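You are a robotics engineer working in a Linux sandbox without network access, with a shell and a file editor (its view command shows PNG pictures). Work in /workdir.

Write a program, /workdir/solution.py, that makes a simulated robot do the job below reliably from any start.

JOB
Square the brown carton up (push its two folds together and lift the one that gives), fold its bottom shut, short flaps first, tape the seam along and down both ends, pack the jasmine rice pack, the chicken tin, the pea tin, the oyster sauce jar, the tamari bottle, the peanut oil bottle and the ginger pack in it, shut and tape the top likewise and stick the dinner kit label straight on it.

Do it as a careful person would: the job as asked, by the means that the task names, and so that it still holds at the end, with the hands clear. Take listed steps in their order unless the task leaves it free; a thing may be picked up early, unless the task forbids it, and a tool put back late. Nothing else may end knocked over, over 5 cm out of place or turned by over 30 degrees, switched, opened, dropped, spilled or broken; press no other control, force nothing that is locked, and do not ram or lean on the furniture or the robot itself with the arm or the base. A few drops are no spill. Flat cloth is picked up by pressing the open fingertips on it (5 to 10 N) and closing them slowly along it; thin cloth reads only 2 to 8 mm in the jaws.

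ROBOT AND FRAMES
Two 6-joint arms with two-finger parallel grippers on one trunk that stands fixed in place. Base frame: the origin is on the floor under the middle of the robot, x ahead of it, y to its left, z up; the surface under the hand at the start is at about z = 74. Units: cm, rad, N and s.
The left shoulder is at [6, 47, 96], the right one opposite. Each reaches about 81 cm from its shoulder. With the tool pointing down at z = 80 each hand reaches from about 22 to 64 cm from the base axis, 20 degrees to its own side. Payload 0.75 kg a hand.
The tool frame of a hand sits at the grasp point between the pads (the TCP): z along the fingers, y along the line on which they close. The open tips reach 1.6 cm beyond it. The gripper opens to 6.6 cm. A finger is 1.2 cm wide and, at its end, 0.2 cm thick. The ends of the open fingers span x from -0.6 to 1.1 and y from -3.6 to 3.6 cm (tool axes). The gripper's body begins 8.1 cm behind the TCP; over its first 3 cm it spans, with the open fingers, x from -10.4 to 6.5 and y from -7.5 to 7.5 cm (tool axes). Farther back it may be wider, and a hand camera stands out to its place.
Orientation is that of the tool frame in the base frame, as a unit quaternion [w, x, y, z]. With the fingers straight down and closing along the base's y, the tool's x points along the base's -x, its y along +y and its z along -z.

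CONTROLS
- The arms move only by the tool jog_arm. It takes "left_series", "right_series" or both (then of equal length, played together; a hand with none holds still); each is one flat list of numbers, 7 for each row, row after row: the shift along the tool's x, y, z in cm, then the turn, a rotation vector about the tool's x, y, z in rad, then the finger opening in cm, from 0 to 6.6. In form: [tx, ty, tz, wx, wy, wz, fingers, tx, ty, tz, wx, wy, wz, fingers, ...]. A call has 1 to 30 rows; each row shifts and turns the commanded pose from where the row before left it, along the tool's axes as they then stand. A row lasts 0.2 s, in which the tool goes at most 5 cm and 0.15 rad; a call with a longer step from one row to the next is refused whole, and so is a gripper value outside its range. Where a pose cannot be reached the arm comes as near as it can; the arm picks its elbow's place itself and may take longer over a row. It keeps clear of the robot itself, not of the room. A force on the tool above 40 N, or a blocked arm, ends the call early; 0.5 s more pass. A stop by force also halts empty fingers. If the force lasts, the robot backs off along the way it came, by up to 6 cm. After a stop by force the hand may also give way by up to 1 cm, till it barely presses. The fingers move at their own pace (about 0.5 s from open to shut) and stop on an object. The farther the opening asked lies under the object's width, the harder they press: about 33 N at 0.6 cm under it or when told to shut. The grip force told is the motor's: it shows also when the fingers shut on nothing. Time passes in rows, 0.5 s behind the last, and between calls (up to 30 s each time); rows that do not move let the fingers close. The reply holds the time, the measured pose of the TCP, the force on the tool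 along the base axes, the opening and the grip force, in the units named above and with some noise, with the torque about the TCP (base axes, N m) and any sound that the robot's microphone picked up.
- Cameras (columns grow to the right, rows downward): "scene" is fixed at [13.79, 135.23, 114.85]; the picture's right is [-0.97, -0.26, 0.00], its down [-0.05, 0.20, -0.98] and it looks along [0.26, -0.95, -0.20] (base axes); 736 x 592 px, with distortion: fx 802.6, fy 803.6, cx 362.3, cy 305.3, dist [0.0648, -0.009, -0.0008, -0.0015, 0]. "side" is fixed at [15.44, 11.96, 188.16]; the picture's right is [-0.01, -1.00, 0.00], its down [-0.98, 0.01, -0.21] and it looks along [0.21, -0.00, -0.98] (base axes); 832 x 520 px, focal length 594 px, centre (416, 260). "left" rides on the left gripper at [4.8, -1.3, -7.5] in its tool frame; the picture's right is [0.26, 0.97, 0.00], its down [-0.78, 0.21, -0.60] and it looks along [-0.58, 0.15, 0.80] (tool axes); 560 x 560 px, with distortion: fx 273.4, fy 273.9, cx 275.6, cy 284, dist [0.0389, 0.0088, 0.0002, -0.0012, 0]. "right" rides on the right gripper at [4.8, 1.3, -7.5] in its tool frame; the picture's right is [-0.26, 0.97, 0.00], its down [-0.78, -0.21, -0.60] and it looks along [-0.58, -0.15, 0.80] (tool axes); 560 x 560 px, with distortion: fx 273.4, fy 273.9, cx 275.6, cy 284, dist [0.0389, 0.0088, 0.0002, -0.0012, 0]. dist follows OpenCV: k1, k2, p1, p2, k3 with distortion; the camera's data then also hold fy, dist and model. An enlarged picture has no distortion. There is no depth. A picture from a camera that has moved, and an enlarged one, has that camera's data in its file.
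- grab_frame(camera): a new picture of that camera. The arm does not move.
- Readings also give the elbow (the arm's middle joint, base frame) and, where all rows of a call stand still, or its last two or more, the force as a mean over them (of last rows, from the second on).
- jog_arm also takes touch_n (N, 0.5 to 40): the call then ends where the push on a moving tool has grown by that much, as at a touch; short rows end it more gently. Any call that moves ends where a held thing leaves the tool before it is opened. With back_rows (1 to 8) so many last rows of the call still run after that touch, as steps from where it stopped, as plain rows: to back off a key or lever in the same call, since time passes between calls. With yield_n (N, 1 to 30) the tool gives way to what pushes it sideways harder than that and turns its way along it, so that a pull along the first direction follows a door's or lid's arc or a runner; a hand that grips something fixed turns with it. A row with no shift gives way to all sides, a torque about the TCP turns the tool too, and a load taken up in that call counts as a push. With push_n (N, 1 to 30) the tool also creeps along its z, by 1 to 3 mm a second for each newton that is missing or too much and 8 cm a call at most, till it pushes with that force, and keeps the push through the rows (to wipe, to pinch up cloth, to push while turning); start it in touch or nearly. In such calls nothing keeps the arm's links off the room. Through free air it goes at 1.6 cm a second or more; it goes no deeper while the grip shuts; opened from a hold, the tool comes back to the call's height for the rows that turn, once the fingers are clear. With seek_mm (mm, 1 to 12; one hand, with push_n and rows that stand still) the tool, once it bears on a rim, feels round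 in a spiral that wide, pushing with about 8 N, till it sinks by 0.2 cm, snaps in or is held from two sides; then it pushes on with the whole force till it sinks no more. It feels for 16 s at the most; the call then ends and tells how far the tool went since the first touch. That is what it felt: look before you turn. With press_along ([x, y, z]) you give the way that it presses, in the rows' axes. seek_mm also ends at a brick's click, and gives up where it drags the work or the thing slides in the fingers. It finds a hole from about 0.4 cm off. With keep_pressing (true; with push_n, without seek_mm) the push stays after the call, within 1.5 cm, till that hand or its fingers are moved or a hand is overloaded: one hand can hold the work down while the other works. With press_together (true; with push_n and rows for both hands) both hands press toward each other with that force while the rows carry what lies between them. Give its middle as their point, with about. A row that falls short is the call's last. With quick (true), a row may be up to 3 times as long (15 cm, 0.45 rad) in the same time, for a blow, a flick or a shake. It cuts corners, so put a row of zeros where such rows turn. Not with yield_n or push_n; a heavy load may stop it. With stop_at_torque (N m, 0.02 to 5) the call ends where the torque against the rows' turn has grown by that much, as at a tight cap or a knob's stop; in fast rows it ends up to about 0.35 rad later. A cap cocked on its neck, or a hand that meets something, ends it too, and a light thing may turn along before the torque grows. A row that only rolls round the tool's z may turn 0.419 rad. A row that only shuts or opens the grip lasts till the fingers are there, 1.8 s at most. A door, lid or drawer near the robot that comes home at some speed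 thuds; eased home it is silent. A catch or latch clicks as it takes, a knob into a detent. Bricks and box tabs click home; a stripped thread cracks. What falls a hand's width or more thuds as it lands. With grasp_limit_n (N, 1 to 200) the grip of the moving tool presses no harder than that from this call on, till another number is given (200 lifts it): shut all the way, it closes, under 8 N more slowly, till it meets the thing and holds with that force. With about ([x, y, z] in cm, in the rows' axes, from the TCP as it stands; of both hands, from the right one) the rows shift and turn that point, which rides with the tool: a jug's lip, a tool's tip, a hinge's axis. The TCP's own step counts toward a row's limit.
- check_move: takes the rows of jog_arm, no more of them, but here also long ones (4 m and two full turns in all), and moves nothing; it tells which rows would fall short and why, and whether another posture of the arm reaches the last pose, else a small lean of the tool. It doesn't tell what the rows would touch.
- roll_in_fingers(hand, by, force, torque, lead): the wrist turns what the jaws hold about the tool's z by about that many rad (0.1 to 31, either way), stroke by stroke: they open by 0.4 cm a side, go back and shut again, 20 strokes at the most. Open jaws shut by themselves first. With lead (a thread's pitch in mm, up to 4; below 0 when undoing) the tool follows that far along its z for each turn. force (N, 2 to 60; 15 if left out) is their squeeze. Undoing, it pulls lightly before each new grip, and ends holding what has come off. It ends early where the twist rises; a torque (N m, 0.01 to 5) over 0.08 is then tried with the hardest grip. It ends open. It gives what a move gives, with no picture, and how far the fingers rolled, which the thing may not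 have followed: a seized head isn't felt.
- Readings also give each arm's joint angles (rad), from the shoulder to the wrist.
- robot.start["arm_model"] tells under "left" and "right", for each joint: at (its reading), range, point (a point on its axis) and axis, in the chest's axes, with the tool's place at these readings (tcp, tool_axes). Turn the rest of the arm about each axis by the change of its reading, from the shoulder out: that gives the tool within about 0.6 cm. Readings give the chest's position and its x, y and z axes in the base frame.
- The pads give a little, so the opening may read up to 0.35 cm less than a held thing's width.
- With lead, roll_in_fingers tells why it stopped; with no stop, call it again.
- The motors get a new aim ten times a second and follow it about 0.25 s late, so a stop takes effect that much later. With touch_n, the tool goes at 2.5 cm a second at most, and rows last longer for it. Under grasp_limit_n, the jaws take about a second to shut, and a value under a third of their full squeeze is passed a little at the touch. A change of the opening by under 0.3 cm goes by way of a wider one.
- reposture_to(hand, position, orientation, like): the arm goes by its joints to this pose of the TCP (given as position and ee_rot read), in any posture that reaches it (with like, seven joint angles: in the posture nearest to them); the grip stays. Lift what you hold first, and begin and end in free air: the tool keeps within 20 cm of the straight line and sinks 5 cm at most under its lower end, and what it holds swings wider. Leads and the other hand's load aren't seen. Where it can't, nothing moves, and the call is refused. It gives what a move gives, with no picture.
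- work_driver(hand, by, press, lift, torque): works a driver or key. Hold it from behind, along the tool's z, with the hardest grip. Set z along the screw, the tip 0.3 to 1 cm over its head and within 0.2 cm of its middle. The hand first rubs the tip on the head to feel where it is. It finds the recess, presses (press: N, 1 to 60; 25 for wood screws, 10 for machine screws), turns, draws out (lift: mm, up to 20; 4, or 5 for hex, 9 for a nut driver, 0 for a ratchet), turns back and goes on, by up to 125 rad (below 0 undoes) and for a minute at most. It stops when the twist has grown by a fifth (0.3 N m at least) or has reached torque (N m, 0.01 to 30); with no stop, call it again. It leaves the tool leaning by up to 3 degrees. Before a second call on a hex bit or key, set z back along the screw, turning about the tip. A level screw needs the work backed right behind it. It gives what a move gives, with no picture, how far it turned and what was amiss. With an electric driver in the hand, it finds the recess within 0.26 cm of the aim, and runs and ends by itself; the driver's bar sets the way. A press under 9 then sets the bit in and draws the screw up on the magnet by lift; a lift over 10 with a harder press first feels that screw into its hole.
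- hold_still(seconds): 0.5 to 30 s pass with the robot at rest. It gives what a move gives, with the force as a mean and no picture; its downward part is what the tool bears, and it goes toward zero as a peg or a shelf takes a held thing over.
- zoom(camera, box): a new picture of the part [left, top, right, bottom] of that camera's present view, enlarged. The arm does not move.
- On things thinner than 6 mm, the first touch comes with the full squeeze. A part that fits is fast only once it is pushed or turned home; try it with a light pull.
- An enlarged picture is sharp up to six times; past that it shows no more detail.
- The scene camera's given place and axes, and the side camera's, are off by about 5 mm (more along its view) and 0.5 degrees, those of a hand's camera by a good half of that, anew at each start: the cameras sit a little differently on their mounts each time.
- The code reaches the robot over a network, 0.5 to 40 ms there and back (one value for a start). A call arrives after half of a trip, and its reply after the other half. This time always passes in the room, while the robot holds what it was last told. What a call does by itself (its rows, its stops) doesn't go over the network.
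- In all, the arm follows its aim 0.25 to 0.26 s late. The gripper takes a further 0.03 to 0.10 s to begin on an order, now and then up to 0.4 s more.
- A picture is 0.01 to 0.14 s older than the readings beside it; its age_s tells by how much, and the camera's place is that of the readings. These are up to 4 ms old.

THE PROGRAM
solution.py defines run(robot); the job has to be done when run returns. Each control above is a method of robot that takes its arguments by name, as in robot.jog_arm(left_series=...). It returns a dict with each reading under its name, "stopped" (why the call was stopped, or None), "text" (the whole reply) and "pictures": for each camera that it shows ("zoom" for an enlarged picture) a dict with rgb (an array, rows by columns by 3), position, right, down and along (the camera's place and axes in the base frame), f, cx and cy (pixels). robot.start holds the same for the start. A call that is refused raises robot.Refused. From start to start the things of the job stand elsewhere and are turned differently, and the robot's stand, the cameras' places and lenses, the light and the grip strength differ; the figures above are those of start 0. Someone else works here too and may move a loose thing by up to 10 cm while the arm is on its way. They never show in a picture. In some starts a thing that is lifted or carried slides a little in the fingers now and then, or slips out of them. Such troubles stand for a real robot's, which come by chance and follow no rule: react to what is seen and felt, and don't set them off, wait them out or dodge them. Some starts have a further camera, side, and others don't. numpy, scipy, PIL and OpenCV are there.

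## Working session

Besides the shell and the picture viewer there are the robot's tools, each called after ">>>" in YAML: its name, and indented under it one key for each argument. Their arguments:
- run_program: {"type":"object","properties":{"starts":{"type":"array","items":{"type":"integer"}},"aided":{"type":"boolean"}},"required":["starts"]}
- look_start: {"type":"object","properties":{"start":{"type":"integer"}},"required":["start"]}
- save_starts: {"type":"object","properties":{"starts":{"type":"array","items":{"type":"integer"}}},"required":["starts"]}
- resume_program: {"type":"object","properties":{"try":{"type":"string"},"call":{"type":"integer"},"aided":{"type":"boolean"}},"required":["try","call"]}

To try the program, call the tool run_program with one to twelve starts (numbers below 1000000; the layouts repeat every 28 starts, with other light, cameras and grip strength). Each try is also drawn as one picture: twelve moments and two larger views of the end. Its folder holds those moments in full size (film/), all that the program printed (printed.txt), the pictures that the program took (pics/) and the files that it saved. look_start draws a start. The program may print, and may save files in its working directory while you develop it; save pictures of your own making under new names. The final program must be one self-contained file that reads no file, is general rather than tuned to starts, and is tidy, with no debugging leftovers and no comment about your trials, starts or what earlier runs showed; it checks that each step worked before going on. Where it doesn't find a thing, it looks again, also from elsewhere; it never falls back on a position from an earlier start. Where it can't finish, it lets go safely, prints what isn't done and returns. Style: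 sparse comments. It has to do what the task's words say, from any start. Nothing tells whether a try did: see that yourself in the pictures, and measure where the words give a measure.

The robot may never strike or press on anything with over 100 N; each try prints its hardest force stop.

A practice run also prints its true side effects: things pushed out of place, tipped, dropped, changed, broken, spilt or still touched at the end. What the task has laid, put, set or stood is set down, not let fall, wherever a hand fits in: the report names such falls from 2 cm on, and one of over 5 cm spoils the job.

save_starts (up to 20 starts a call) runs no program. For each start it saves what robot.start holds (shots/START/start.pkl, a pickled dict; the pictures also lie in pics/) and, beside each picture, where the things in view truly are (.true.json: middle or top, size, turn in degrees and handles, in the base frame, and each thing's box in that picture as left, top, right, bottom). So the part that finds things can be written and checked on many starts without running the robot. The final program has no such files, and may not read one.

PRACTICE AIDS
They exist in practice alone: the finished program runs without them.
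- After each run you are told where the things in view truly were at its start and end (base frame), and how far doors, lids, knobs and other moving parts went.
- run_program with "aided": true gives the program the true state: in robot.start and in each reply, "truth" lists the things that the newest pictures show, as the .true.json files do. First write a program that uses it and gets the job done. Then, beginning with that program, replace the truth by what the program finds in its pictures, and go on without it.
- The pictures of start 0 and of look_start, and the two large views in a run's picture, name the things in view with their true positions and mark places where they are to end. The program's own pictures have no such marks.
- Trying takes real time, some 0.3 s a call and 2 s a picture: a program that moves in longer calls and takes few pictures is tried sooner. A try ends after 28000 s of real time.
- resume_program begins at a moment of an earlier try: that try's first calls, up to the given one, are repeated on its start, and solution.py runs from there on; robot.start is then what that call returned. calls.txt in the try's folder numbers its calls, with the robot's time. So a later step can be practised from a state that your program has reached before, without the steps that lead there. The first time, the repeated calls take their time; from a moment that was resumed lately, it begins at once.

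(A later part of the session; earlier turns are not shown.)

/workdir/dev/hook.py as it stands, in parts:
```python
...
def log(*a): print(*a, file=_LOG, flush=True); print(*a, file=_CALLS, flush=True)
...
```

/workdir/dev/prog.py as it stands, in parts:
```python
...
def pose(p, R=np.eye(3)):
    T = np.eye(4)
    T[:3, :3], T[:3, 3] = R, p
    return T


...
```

```bash
cd /workdir; cat > rep.sh <<'E'
#!/bin/bash
# rep.sh NNN [pattern]
for d in $(ls -d /workdir/runs/$1_* | sort -t t -k3 -n); do echo "== ${d##*/} $(grep '^# m' $d/log.txt | tail -1)"; grep -E "${2:-RETRY|FAIL|DONE|  tape |moved|branch|thud}" $d/log.txt | sed 's/; the commanded pose.*one//; s/ (the readings are from after the stop)//' | cut -c1-230; done
E
chmod +x rep.sh; ./rep.sh 064
```

```text
== 064_start0 # m7 call 243 t 400 real 623 fold the bottom
  RETRY 126 something slipped out of the fingers [('make_room', 1235), ('make_handy', 1144), ('set_aside', 1134), ('pick', 1086)]
FAIL 7 tape the bottom Trouble('the carton does not look as it should') [('attempt', 1666), ('tape', 1562), ('measure', 1024)]
== 064_start2 # m7 call 221 t 384 real 596 fold the bottom
FAIL 7 tape the bottom Trouble('the carton does not look as it should') [('attempt', 1666), ('tape', 1562), ('measure', 1024)]
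== 064_start3 # m5 call 238 t 347 real 530 stand it up
  RETRY 169 something slipped out of the fingers [('make_room', 1235), ('make_handy', 1144), ('set_aside', 1134), ('place', 1092)]
  sight 180 q0.37 moved inf ging(-0.3,0.4)-2
  sight 183 q0.45 moved 1.2 ging(0.5,-0.1)2
FAIL 5 square it Trouble('the carton is not square') [('attempt', 1666), ('square', 1325), ('require', 21)]
== 064_start4 # m7 call 203 t 351 real 565 fold the bottom
FAIL 7 tape the bottom Trouble('the carton does not look as it should') [('attempt', 1666), ('tape', 1562), ('measure', 1024)]
== 064_start5 # m7 call 259 t 423 real 650 fold the bottom
  RETRY 113 something slipped out of the fingers [('make_room', 1235), ('make_handy', 1144), ('set_aside', 1134), ('place', 1092)]
  sight 118 q0.71 moved 1.4 oyst(0.2,-0.1)
FAIL 7 tape the bottom Trouble('the carton does not look as it should') [('attempt', 1666), ('tape', 1562), ('measure', 1024)]
== 064_start7 # m3 call 205 t 291 real 447 lay the carton ready
  RETRY 199 the flat carton does not slide [('slide_to_bed', 1256)]
  RETRY 222 the carton did not open [('open_up', 1285)]
  RETRY 241 the carton did not open [('open_up', 1285)]
  RETRY 260 the carton did not open [('open_up', 1285)]
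FAIL 3 open the carton Trouble('the carton did not open') [('attempt', 1666), ('open_up', 1285), ('require', 21)]
== 064_start9 # m1 call 75 t 121 real 190 find everything
  sight 102 q0.21 moved inf oyst(0.0,0.3)
   -- 140 {'heard': 'thud'}
  RETRY 140 something slipped out of the fingers [('make_room', 1235), ('make_handy', 1144), ('set_aside', 1134), ('place', 1092)]
  RETRY 193 the peanut oil bottle is not to be seen [('make_room', 1235), ('make_handy', 1144), ('set_aside', 1134), ('pick', 1077), ('sight', 1000), ('find', 993)]
  RETRY 246 the peanut oil bottle is not to be seen [('make_room', 1235), ('make_handy', 1144), ('set_aside', 1134), ('pick', 1077), ('sight', 1000), ('find', 993)]
FAIL 1 make room Trouble('the peanut oil bottle is not to be seen') [('make_handy', 1144), ('set_aside', 1134), ('pick', 1077), ('sight', 1000), ('find', 993)]
== 064_start14 # m7 call 225 t 403 real 628 fold the bottom
FAIL 7 tape the bottom Trouble('the right hand cannot reach [ 60. -10. 108.]') [('roll', 1531), ('move', 481), ('move', 610), ('solve', 445), ('require', 21)]
== 064_start16 # m8 call 364 t 598 real 928 tape the bottom
  RETRY 159 there is no room for the carton [('make_room', 1239)]
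  sight 164 q0.45 moved 1.2 ging(-1.1,-0.8)1
  RETRY 229 the flat carton does not slide [('slide_to_bed', 1256)]
  tape 000200213400305521656 014434434 000000000 1
FAIL 8 turn the carton over Trouble('the left hand cannot work at [45. 12. 92.]') [('attempt', 1666), ('turn_over', 1399), ('reach', 550), ('require', 21)]
== 064_start20 # m1 call 74 t 119 real 187 find everything
   -- 99 {'heard': 'thud'}
  RETRY 99 something slipped out of the fingers [('make_room', 1235), ('make_handy', 1144), ('set_aside', 1134), ('place', 1092)]
  sight 110 q0.10 moved inf chic(-0.2,-0.2) TILT4
  RETRY 148 the fingers missed the tamari bottle [('make_room', 1235), ('make_handy', 1144), ('set_aside', 1134), ('pick', 1083)]
  RETRY 160 the fingers missed the tamari bottle [('make_room', 1235), ('make_handy', 1144), ('set_aside', 1134), ('pick', 1083)]
FAIL 1 make room Trouble('the fingers missed the tamari bottle') [('make_handy', 1144), ('set_aside', 1134), ('pick', 1083), ('clasp', 495), ('require', 21)]
== 064_start21 # m7 call 228 t 396 real 606 fold the bottom
FAIL 7 tape the bottom Trouble('the carton does not look as it should') [('attempt', 1666), ('tape', 1562), ('measure', 1024)]
== 064_start26 # m4 call 162 t 240 real 372 open the carton
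   branch 167 [0.7 0.8 0.6 0.6 1.3 2.2] [1.1 0.4 1.  1.5 0.  0.3]
FAIL 4 stand it up Trouble('right hand out of reach, approached as far as the arm can') [('stand_up', 1299), ('reach', 551), ('travel', 545), ('play', 596), ('require', 21)]
```

```bash
cd /workdir; ls; wc -l src/*.py
```

```text
build.py
data
dev
ed.py
mont.py
pics
rep.sh
runs
shots
show.sh
solution.py
src
start0
summ.py
v
  174 src/a_kin.py
  202 src/b_shapes.py
  236 src/c_motion.py
  238 src/d_vision.py
  177 src/e_cell.py
  121 src/f_groceries.py
  300 src/g_carton.py
  162 src/h_tape.py
   51 src/i_run.py
 1661 total
```

```bash
cd /workdir; cat src/a_kin.py src/b_shapes.py src/c_motion.py
```

```text
"""Sets up a carton, packs a dinner kit in it, tapes it shut and labels it."""
import itertools

import cv2
import numpy as np
from scipy.optimize import least_squares
from scipy.spatial.transform import Rotation

X, Y, Z = np.eye(3)
TABLE = 74.0
OPEN = 6.6
SIDES = ('left', 'right')


class Trouble(Exception):
    pass


def require(condition, complaint):
    if not condition:
        raise Trouble(complaint)


# ---- Geometry ----

def vec(*values):
    return np.array(values, float)


def norm(v):
    return np.linalg.norm(v, axis=-1)


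def unit(v):
    v = np.asarray(v, float)
    return v / (norm(v)[..., None] + 1e-12)


def sin(degrees):
    return np.sin(np.radians(degrees))


def cos(degrees):
    return np.cos(np.radians(degrees))


def wrap(angle, period=2 * np.pi):
    return (angle + period / 2) % period - period / 2


def heading(degrees):
    return vec(cos(degrees), sin(degrees), 0)


def bearing(v):
    return np.degrees(np.arctan2(v[1], v[0]))


def rot(v):
    return cv2.Rodrigues(np.array(v, float))[0]


def rotvec(R):
    return Rotation.from_matrix(R).as_rotvec()


def pose(p, R=np.eye(3)):
    T = np.eye(4)
    T[:3, :3], T[:3, 3] = R, p
    return T


def shift(x, y, z):
    return pose((x, y, z))


def turn(axis, degrees):
    return pose(0, rot(unit(axis) * np.radians(degrees)))


def spot(x, y, z, yaw):
    return shift(x, y, z) @ turn(Z, yaw)


def inv(T):
    return pose(-T[:3, :3].T @ T[:3, 3], T[:3, :3].T)


def apply(T, points):
    return np.asarray(points, float) @ T[:3, :3].T + T[:3, 3]


def blend(A, B, t):
    return pose(A[:3, 3] + t * (B[:3, 3] - A[:3, 3]), A[:3, :3] @ rot(t * rotvec(A[:3, :3].T @ B[:3, :3])))


def apart(A, B):
    """The distance and the angle between two poses."""
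    return norm(A[:3, 3] - B[:3, 3]), np.arccos(np.clip(((A[:3, :3] * B[:3, :3]).sum() - 1) / 2, -1, 1))


def aim(z, x):
    z = unit(z)
    x = unit(x - z * np.dot(x, z))
    return np.column_stack([x, np.cross(z, x), z])


def lean(degrees, toward):
    return unit(toward) * sin(degrees) - Z * cos(degrees)


def tip(point, along, camera):
    """The tool pose with the fingertips at a point and the hand's camera on a given side."""
    return pose(point, aim(along, camera)) @ shift(-0.25, 0, -1.6)


# ---- Kinematics ----

SHOULDER = {'left': vec(6, 47, 96), 'right': vec(6, -47, 96)}
UPPER, KINK, FORE, HAND = 30.58, 0.196, 30.0, 19.98
LOW = vec(-3.05, -1.81, 0.45, -3.05, -1.83, -3.05)
HIGH = vec(3.05, 1.22, 2.8, 3.05, 2.19, 3.05)


def chain(side, q):
    """The tool pose, and a point on each joint's axis with its direction."""
    R0 = rot(Z * q[0])
    elbow = SHOULDER[side] + R0 @ rot(Y * (q[1] + KINK))[:, 2] * UPPER
    R2 = R0 @ rot(Y * (q[1] + q[2]))
    wrist = elbow + R2[:, 2] * FORE
    R3 = R2 @ rot(Z * q[3])
    R = R3 @ rot(Y * q[4]) @ rot(Z * q[5])
    points = np.array([SHOULDER[side], SHOULDER[side], elbow, wrist, wrist, wrist])
    axes = np.array([Z, R0[:, 1], R0[:, 1], R2[:, 2], R3[:, 1], R[:, 2]])
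    return pose(wrist + R[:, 2] * HAND, R), points, axes


def jacobian(side, q):
    T, points, axes = chain(side, q)
    return np.vstack([np.cross(axes, T[:3, 3] - points).T, axes.T])


def stretch(side, T):
    return norm(T[:3, 3] - T[:3, 2] * HAND - SHOULDER[side])


def postures(side, T):
    """Both wrist postures for a tool pose; none when it is out of reach."""
    w = T[:3, 3] - T[:3, 2] * HAND - SHOULDER[side]
    d = norm(w)
    if not 12 < d < UPPER + FORE - 0.3:
        return []
    bend = np.arccos((d * d - UPPER ** 2 - FORE ** 2) / (2 * UPPER * FORE))
    q0 = np.arctan2(w[1], w[0])
    q1 = np.arccos(w[2] / d) - np.arctan2(FORE * np.sin(bend), UPPER + FORE * np.cos(bend)) - KINK
    q2 = bend + KINK
    W = (rot(Z * q0) @ rot(Y * (q1 + q2))).T @ T[:3, :3]
    q3, q4, q5 = np.arctan2(W[1, 2], W[0, 2]), np.arccos(np.clip(W[2, 2], -1, 1)), np.arctan2(W[2, 1], -W[2, 0])
    return [vec(q0, q1, q2, q3, q4, q5), vec(q0, q1, q2, wrap(q3 + np.pi), -q4, wrap(q5 + np.pi))]


def weight_torques(side, q):
    T, points, axes = chain(side, q)
    masses = ((0.8, 0.35 * points[1] + 0.65 * points[2], 2), (0.75, 0.4 * points[2] + 0.6 * points[3], 3),
              (1.0, points[3] + 9 * T[:3, 2], 6))
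    torque = np.zeros(6)
    for mass, centre, n in masses:
        arm = centre - points[:n]
        torque[:n] += 0.0981 * mass * (arm[:, 0] * axes[:n, 1] - arm[:, 1] * axes[:n, 0])
    return torque


def ease(q):
    return min((q - LOW).min(), (HIGH - q).min())
# ---- Shapes ----

class Part:
    """A box between two corners in a frame, or the upright cylinder in that box."""

    def __init__(self, frame, low, high, colour=None, curved=False):
        low, high = vec(*low), vec(*high)
        self.frame = frame @ pose((low + high) / 2)
        self.half = np.abs(high - low) / 2
        self.colour, self.curved = colour, curved

    def moved(self, T):
        return Part(T @ self.frame, -self.half, self.half, self.colour, self.curved)

    def edges(self, eye, step):
        """Points along the edges and outlines, and their directions, scaled to the half sizes."""
        def along(axis):
            count = int(round(2 * self.half[axis] / step))
            return np.outer((np.arange(count) + 0.5) / max(count, 1) * 2 - 1, np.eye(3)[axis])

        if self.curved:
            a = np.linspace(0, 360, int(max(10, 6 * self.half[0] / step)), endpoint=False)
            ring = np.column_stack([cos(a), sin(a), 0 * a])
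            side = unit(np.cross(Z, apply(inv(self.frame), eye)))
            lines = [(ring + s * Z, np.cross(Z, ring)) for s in (-1, 1)] + [(along(2) + s * side, Z) for s in (-1, 1)]
        else:
            lines = [(along(k) + np.roll((0, s, t), k), np.eye(3)[k]) for k in range(3) for s in (-1, 1) for t in (-1, 1)]
        return np.vstack([p for p, _ in lines]), np.vstack([np.broadcast_to(d, p.shape) for p, d in lines])

    def depths(self, eye, rays):
        """How far along each ray it meets the part."""
        o, d = apply(inv(self.frame), eye) / self.half, rays @ self.frame[:3, :3] / self.half + 1e-9
        near, far = (-np.sign(d) - o) / d, (np.sign(d) - o) / d
        if self.curved:
            a, b, c = ((u * v)[..., :2].sum(-1) for u, v in ((d, d), (d, o), (o, o)))
            square = b * b - a * (c - 1)
            root = np.sign(square) * np.sqrt(np.abs(square))
            near[:, 0], far[:, 0] = (-b - root) / a, (-b + root) / a
        near, far = near.max(1), far.min(1)
        return np.where((near < far) & (near > 0), near, np.inf)


def drum(frame, radius, bottom, top, colour):
    return Part(frame, (-radius, -radius, bottom), (radius, radius, top), colour, True)


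def cast(parts, eye, rays):
    """The index of the part that each ray meets first (-1 for none), and how far along."""
    depths = np.array([np.full(len(rays), 1e6)] + [part.depths(eye, rays) for part in parts])
    return depths.argmin(0) - 1, depths.min(0)


def clearances(these, those):
    """Lower bounds of the distances from a set of parts to each of some others."""
    least = np.full(len(those), 6.0)
    if not these or not those:
        return least
    A, a = np.array([p.frame for p in these]), np.array([p.half for p in these])
    B, b = np.array([p.frame for p in those]), np.array([p.half for p in those])
    i, j = np.nonzero(norm(A[:, None, :3, 3] - B[:, :3, 3]) - norm(a)[:, None] - norm(b) < 6)
    if not len(i):
        return least
    u, v = A[i, :3, :3].swapaxes(1, 2), B[j, :3, :3].swapaxes(1, 2)
    between = (A[i, :3, 3] - B[j, :3, 3])[:, None]
    mixed = np.cross(u[:, :, None], v[:, None]).reshape(-1, 9, 3)
    axes = unit(np.concatenate([u, v, mixed, between, between * (1, 1, 0)], 1) + 1e-6)
    gaps = np.abs((axes * between).sum(-1))
    for own, half, curved in ((u, a[i], [these[k].curved for k in i]), (v, b[j], [those[k].curved for k in j])):
        spans = np.abs(axes @ own.swapaxes(1, 2)) * half[:, None]
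        gaps -= spans[..., 2] + np.where(np.array(curved)[:, None], norm(spans[..., :2]), spans[..., :2].sum(-1))
    np.minimum.at(least, j, gaps.max(1))
    return least


def clearance(these, those):
    return clearances(these, those).min(initial=6)


def hand_parts(T, gap):
    slices = ((-0.6, 1, 0.6, 1.6, 0), (-1.2, 1.5, 1.4, 0, -2), (-2, 2.1, 2.2, -2, -4), (-2.8, 2.8, 2.5, -4, -7.7))
    fingers = [Part(T, (back, s * gap / 2, top), (front, s * (gap / 2 + thick), bottom))
               for s in (-1, 1) for back, front, thick, top, bottom in slices]
    return fingers + [Part(T, (-3.6, -7.5, -7.7), (3, 7.5, -10.6)), Part(T, (3, -3.5, -7.6), (7.5, 3.5, -12)),
                      Part(T, (-10.9, -2.5, -10.6), (3.5, 2.5, -14.6)), drum(T, 4, -23, -10.6, None)]


def arm_parts(side, q, gap):
    T, points, axes = chain(side, q)
    links = [drum(pose(points[k], aim(points[k + 1] - points[k], axes[1])), 4, start, 33, None) for k, start in ((1, 16), (2, -4))]
    return hand_parts(T, gap) + links


def block(low, high):
    return Part(np.eye(4), low, high)


FURNITURE = [block((-30, -70, 60), (18.7, 70, 84)), block((20, -120, 60), (120, 120, TABLE))]
FURNITURE += [drum(pose(SHOULDER[side]), 8, -14, 4, None) for side in SIDES]
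OUTSKIRTS = [block((65, -120, TABLE), (120, 120, 110))] + [block((15, 58 * s, TABLE), (65, 120 * s, 88)) for s in (-1, 1)]

FAR, LEFT, NEAR, RIGHT = range(4)
BOARD = 0.32


class Carton:
    """The frame lies in the middle of the walls, x along the long ones, z toward the upper flaps."""

    def __init__(self, frame, corner=90.0, upper=(0, 0, 0, 0), lower=0.0):
        self.frame, self.corner, self.upper, self.lower = frame, corner, vec(*upper), lower

    @staticmethod
    def lying(x, y, yaw, corner=2.0):
        middle = pose((0, -8 * cos(corner), BOARD + 8 * sin(corner)), np.column_stack([Y, -Z, -X]))
        return Carton(spot(x, y, TABLE, yaw) @ middle, corner)

    def become(self, other):
        vars(self).update(vars(other))

    @property
    def top(self):
        return self.frame @ shift(0, 0, 5.6)

    @property
    def yaw(self):
        return bearing(self.frame[:3, 0])

    @property
    def bed(self):
        """The spot on the table under the lowest wall while the carton lies."""
        return spot(*self.wall(LEFT)[:2, 3], TABLE, self.yaw - 90)

    def wall(self, k):
        """The middle of a wall, x pointing out."""
        short = spot(11, 0, 0, self.corner - 90)
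        long = spot(8 * cos(self.corner), 8 * sin(self.corner), 0, 90)
        return self.frame @ turn(Z, 180 * (k // 2)) @ (long if k % 2 else short) @ shift(BOARD / 2, 0, 0)

    def flap(self, k, angle, end=1):
        """The middle of a flap's crease, z along the flap when it is folded in by the angle."""
        return self.wall(k) @ turn(X, 90 - 90 * end) @ shift(0, 0, 5.6 if k % 2 else 5.25) @ turn(Y, -angle)

    def parts(self):
        parts, t = [], BOARD / 2
        for k in range(4):
            w, h = (11, 5.6) if k % 2 else (8, 5.25)
            parts.append(Part(self.wall(k), (-t, -w, -h), (t, w, h), 'brown'))
            for frame in (self.flap(k, self.upper[k]), self.flap(k, self.lower, -1)):
                parts.append(Part(frame, (-t, 0.3 - w, 0), (t, w - 0.3, 7.97), 'brown'))
        return parts


def pack_shape(length, width, height, colour):
    return lambda T: [Part(T, (-length / 2, -width / 2, 0), (length / 2, width / 2, height), colour)]


def round_shape(*bands):
    """Bands of (radius, top, colour) from the foot up."""
    bottoms = [0] + [top for _, top, _ in bands]
    return lambda T: [drum(T, radius, bottom, top, colour) for bottom, (radius, top, colour) in zip(bottoms, bands)]


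def gun_shape(T):
    roll = T @ shift(4.15, 1.1, 0)
    return [drum(roll, 5.25, 0.5, 5.2, 'amber'), drum(roll, 3.6, 5.2, 5.3, 'red'),
            Part(T, (-15.35, -2.7, 1.6), (-2, -0.7, 4.2), 'red'), drum(T @ shift(14.1, -5, 0), 1.25, 0.3, 5.5, 'black')]


def label_shape(T):
    return [Part(T, (-5.7, -3.8, -0.02), (2.5, 3.8, 0.02), 'white'), Part(T, (2.5, -3.8, -0.02), (5.7, 3.8, 0.02), 'red')]


def feeder_shape(T):
    return label_shape(T @ shift(0, 0, 7.5)) + [Part(T, (-3.5, -5.8, 0), (8, 5.8, 7.2), 'black')]


SHAPES = {
    'jasmine rice pack': pack_shape(5.6, 4, 8.8, 'rust'),
    'chicken tin': round_shape((2.7, 5.75, 'yellow'), (2.7, 6, 'metal')),
    'pea tin': round_shape((2.7, 7.15, 'green'), (2.7, 7.4, 'metal')),
    'oyster sauce jar': round_shape((2.3, 3.8, 'blue'), (2.1, 5.1, 'sauce'), (2, 6.6, 'blue')),
    'tamari bottle': round_shape((2, 4.9, 'red'), (1.9, 6, 'sauce'), (1, 7.4, 'sauce'), (1.1, 9, 'red')),
    'peanut oil bottle': round_shape((1.8, 4.3, 'black'), (1.7, 5.3, 'amber'), (1, 6.4, 'amber'), (1.1, 8, 'black')),
    'ginger pack': pack_shape(4.4, 3, 6, 'purple'),
    'tape gun': gun_shape,
    'label feeder': feeder_shape}


class Thing:
    """Something loose, with its frame under its foot."""

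    def __init__(self, name):
        self.name, self.frame = name, None
        head = self.shape(np.eye(4))[-1]
        self.height, self.head = head.frame[2, 3] + head.half[2], 2 * head.half[:2]
        self.round = all(part.curved for part in self.shape(np.eye(4)))
        self.yaws = [0] if self.round else range(0, 180, 30) if 'pack' in name else range(0, 360, 15)

    def shape(self, frame):
        return SHAPES[self.name](frame)

    def parts(self):
        return [] if self.frame is None else self.shape(self.frame)
# ---- Motion ----

# How far each joint yields to the arm's weight, to its friction and to a load.
DROOP = vec(0, 2.7, 2, 5, 4, 0) / 1000
DRAG = vec(4, 16, 10, 5, 6, 5) / 1000
GIVE = vec(5, 8, 6, 40, 40, 55) / 1000
RAISE = vec(0, -1, 0, 0, 0, 0)


class Arm:
    def __init__(self, hands, side):
        self.hands, self.side, self.sign = hands, side, 1 if side == 'left' else -1
        self.errors, self.grip = np.zeros(18), OPEN
        self.carry()
        self.read(hands.robot.start)
        self.resync()
        self.home = self.solve(tip((34, 42 * self.sign, 106), lean(15, X), -X))

    def read(self, reply):
        s = -self.sign
        self.reading = np.delete(reply[self.side + '_joint angles'], 2) * (s, 1, 1, s, 1, s)
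        self.gap = reply[self.side + '_finger_gap']

    def carry(self, thing=None, weight=0.0):
        self.held, self.weight, self.point = thing, weight, 1.6 * Z
        self.width, self.source = (self.gap, self.goal) if thing else (0, None)
        self.hold = inv(self.goal) @ thing.frame if thing else np.eye(4)
        self.load = [part.moved(inv(self.goal)) for part in thing.parts()] if thing else []

    def offset(self, q, errors=None):
        """How far the joints truly are from their readings."""
        errors = self.errors if errors is None else errors
        return np.radians(errors[:6] + errors[6:12] * weight_torques(self.side, q))

    def support(self, q):
        """What the command needs on top of a posture to bear the arm and its load, and to push with its point."""
        R, up = chain(self.side, q)[0][:3, :3], Z * self.weight
        torque = np.cross(R @ self.point, self.force) + (np.cross(R @ self.load[0].frame[:3, 3], up) if self.load else 0)
        return GIVE * (jacobian(self.side, q).T @ np.r_[up + self.force, torque]) / 100 - DROOP * weight_torques(self.side, q)

    def resync(self):
        self.force, self.push = np.zeros((2, 3))
        self.sent = chain(self.side, self.reading + self.support(self.reading))[0]
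        self.q = self.reading + self.offset(self.reading)
        self.drag, self.trim = np.zeros((2, 6))

    @property
    def goal(self):
        return chain(self.side, self.q)[0]

    @property
    def at(self):
        return chain(self.side, self.reading + self.offset(self.reading))[0]

    @property
    def lag(self):
        return self.at[:3, 3] - self.goal[:3, 3]

    def parts(self, q):
        T = chain(self.side, q)[0]
        return arm_parts(self.side, q, max(self.gap, self.grip)) + [part.moved(T) for part in self.load]

    def solve(self, T, like=np.zeros(6)):
        options = [q for q in postures(self.side, T) if ease(q - self.offset(q)) > 0]
        require(options, f'the {self.side} hand cannot reach {T[:3, 3].round()}')
        return min(options, key=lambda q: np.abs(q - like).sum())

    def within_reach(self, T):
        outward = unit((apply(T, -HAND * Z) - SHOULDER[self.side]) * (1, 1, 0))
        return pose(-1.2 * max(0, stretch(self.side, T) - 59) * outward) @ T

    def room(self, way, q):
        """How near the joints come to their ends along a list of poses, begun in a posture."""
        least = ease(q - self.offset(q))
        for A, B in zip(way, way[1:]):
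            count = int(max(np.array(apart(A, B)) / (4, 0.2))) + 1
            for t in np.arange(1, count + 1) / count:
                before, q = q, min(postures(self.side, blend(A, B, t)), key=lambda p: np.abs(p - q).sum(), default=None)
                if q is None or np.abs(q - before).max() > 0.8:
                    return -1
                least = min(least, ease(q - self.offset(q)))
        return least

    def entry(self, way):
        """The room along a list of poses and the posture to begin it in."""
        rated = [(self.room(way, q), q) for q in postures(self.side, way[0])]
        return max(rated, key=lambda r: min(r[0], 0.3) - np.abs(r[1] - self.q).sum() / 100, default=(-1, None))

    def row(self, q, remaining):
        self.force = self.force + (self.push - self.force) / (remaining if self.push.any() else min(2, remaining))
        self.drag = np.clip(self.drag + (q - self.q) / 0.008, -1, 1)
        self.trim = self.trim * np.exp(-norm(q - self.q) / 0.5)
        self.q = q
        step = inv(self.sent) @ chain(self.side, q - self.offset(q) + self.support(q) + DRAG * self.drag + self.trim)[0]
        slide, spin = step[:3, 3], rotvec(step[:3, :3])
        slide, spin = slide / max(1, norm(slide) / 4.99), spin / max(1, norm(spin) / 0.149)
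        self.sent = self.sent @ pose(slide, rot(spin))
        return [float(v) for v in (*slide, *spin, self.grip)]

    def move(self, *way, speed=18.0, push=0 * Z):
        self.hands.move({self: way}, speed, lambda s: push)

    def slide(self, *offset, **options):
        self.move(shift(*offset) @ self.goal, **options)

    def back(self, distance, **options):
        self.move(self.goal @ shift(0, 0, -distance), **options)

    def fingers(self, gap):
        self.grip = min(gap, OPEN)
        self.hands.play({self: [self.q]})

    def clasp(self, width, name):
        self.fingers(0)
        require(max(0.1, width - 0.7) < self.gap < width + 0.6, f'the fingers missed the {name}')

    def correct(self):
        """Takes the present lag out of the moves that follow."""
        self.trim = np.clip(self.trim + 0.9 * (self.q - self.reading - self.offset(self.reading)), -0.04, 0.04)

    def track(self, corners):
        """The rows of a way by the joints."""
        rows = []
        for a, b in zip(corners, corners[1:]):
            way = [chain(self.side, q)[0] for q in np.linspace(a, b, 9)]
            count = max(np.abs(b - a).max() / 0.2, 8 * (np.array([apart(*pair) for pair in zip(way, way[1:])]) / (4.2, 0.13)).max())
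            rows += list(np.linspace(a, b, int(count) + 2)[1:])
        return rows

    def detours(self, end):
        middle = (self.q + end) / 2
        yield []
        for height in (0.12, 0.25, 0.45):
            yield [middle + height * RAISE]
            yield [self.q + height * RAISE, end + height * RAISE]
        for height in (0, 0.2, 0.4):
            yield [self.q + height * RAISE, self.home, end + height * RAISE]
        rng = np.random.default_rng(0)
        for _ in range(150):
            yield [q + RAISE * rng.uniform(0, 0.3) + rng.normal(0, spread, 6) * (0.5, 0.3, 0.5, 1, 1, 1)
                   for q, spread in ((self.q, 0.15), (middle, 0.6), (end, 0.15))]

    def travel(self, end):
        """Goes to a posture round what is in the way; the berth narrows only toward the two ends."""
        obstacles = self.hands.obstacles(self)
        first, last = (clearances(self.parts(q), obstacles) for q in (self.q, end))
        widest = np.where(np.minimum(first, last) < -1, np.minimum(first, last), 3)
        best, chosen = -1.5, None
        for vias in self.detours(end):
            if any(ease(q) < min(0.1, ease(self.q), ease(end)) for q in vias):
                continue
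            track = self.track([self.q, *vias, end])
            spare = 0
            for k, q in enumerate(track):
                berth = np.minimum(widest, np.minimum(first + 0.7 * k, last + 0.7 * (len(track) - k - 2)))
                spare = min(spare, (clearances(self.parts(q), obstacles) - berth).min())
                if spare <= best:
                    break
            else:
                best, chosen = spare, track
                if best > -0.1:
                    break
        require(chosen, f'the {self.side} hand finds no free way')
        self.push = 0 * Z
        self.hands.play({self: chosen})

    def reach(self, *way):
        """Travels to the first of some poses, in a posture from which the rest can be followed."""
        room, q = self.entry(way)
        require(room > 0, f'the {self.side} hand cannot work at {way[-1][:3, 3].round()}')
        self.travel(q)

    def park(self):
        self.grip = self.grip if self.held else OPEN
        if np.abs(self.q - self.home).max() > 0.01:
            self.travel(self.home)


class Hands:
    def __init__(self, robot):
        self.robot, self.heard = robot, ''
        self.left, self.right = self.arms = [Arm(self, side) for side in SIDES]

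    def other(self, arm):
        return self.arms[arm is self.left]

    def obstacles(self, arm):
        return FURNITURE + self.other(arm).parts(self.other(arm).q)

    def note(self, reply):
        self.heard += str(reply.get('heard', ''))
        for arm in self.arms:
            arm.read(reply)
        return reply['stopped'] or next((key for key in reply if 'out of reach' in key), None)

    def wait(self, seconds):
        self.note(self.robot.hold_still(seconds=seconds))

    def play(self, tracks):
        """Sends joint tracks of equal length."""
        count = len(next(iter(tracks.values())))
        for first in range(0, count, 30):
            rows = range(first, min(first + 30, count))
            series = {arm.side + '_series': [v for k in rows for v in arm.row(track[k], count - k)] for arm, track in tracks.items()}
            stop = self.note(self.robot.jog_arm(**series))
            for arm in tracks:
                if stop:
                    arm.resync()
                elif np.abs(arm.q - arm.reading).max() > 1.5:
                    arm.q = arm.solve(arm.goal, arm.reading)
                if arm.held and arm.gap < arm.width / 3:
                    arm.held.frame, stop = arm.source @ arm.hold, 'something slipped out of the fingers'
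                    arm.carry()
                elif arm.held:
                    arm.held.frame = arm.goal @ arm.hold
            require(not stop, stop)

    def move(self, ways, speed=18.0, push=None):
        """Moves one hand or both straight through their lists of poses, leg for leg, while a push builds up or fades."""
        for arm in ways:
            arm.push = push(arm.sign) if push else 0 * Z
        legs = max(len(way) for way in ways.values())
        ways = {arm: [arm.goal, *way] + [way[-1]] * (legs - len(way)) for arm, way in ways.items()}
        pace = vec(0.2 * speed, min(0.12, 0.02 * speed))
        clock = np.cumsum([0] + [1e-3 + max((apart(*way[k:k + 2]) / pace).max() for way in ways.values()) for k in range(legs)])
        rows = int(max(clock[-1], *[norm(arm.push - arm.force) / 4 for arm in ways])) + 1
        moments = np.interp(np.linspace(0, clock[-1], rows + 1)[1:], clock, np.arange(legs + 1)) - 1e-9
        tracks = {arm: [arm.q] for arm in ways}
        for (arm, way), s in itertools.product(ways.items(), moments):
            tracks[arm].append(arm.solve(blend(way[int(s)], way[int(s) + 1], s % 1), tracks[arm][-1]))
            require(np.abs(tracks[arm][-1] - tracks[arm][-2]).max() < 2, f'the {arm.side} wrist is at its end')
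        self.play({arm: track[1:] for arm, track in tracks.items()})

    def both(self, way, speed=18.0, push=None):
        """Moves each hand through the poses that a function gives for its side, 1 or -1."""
        self.move({arm: way(arm.sign) for arm in self.arms}, speed, push)
```

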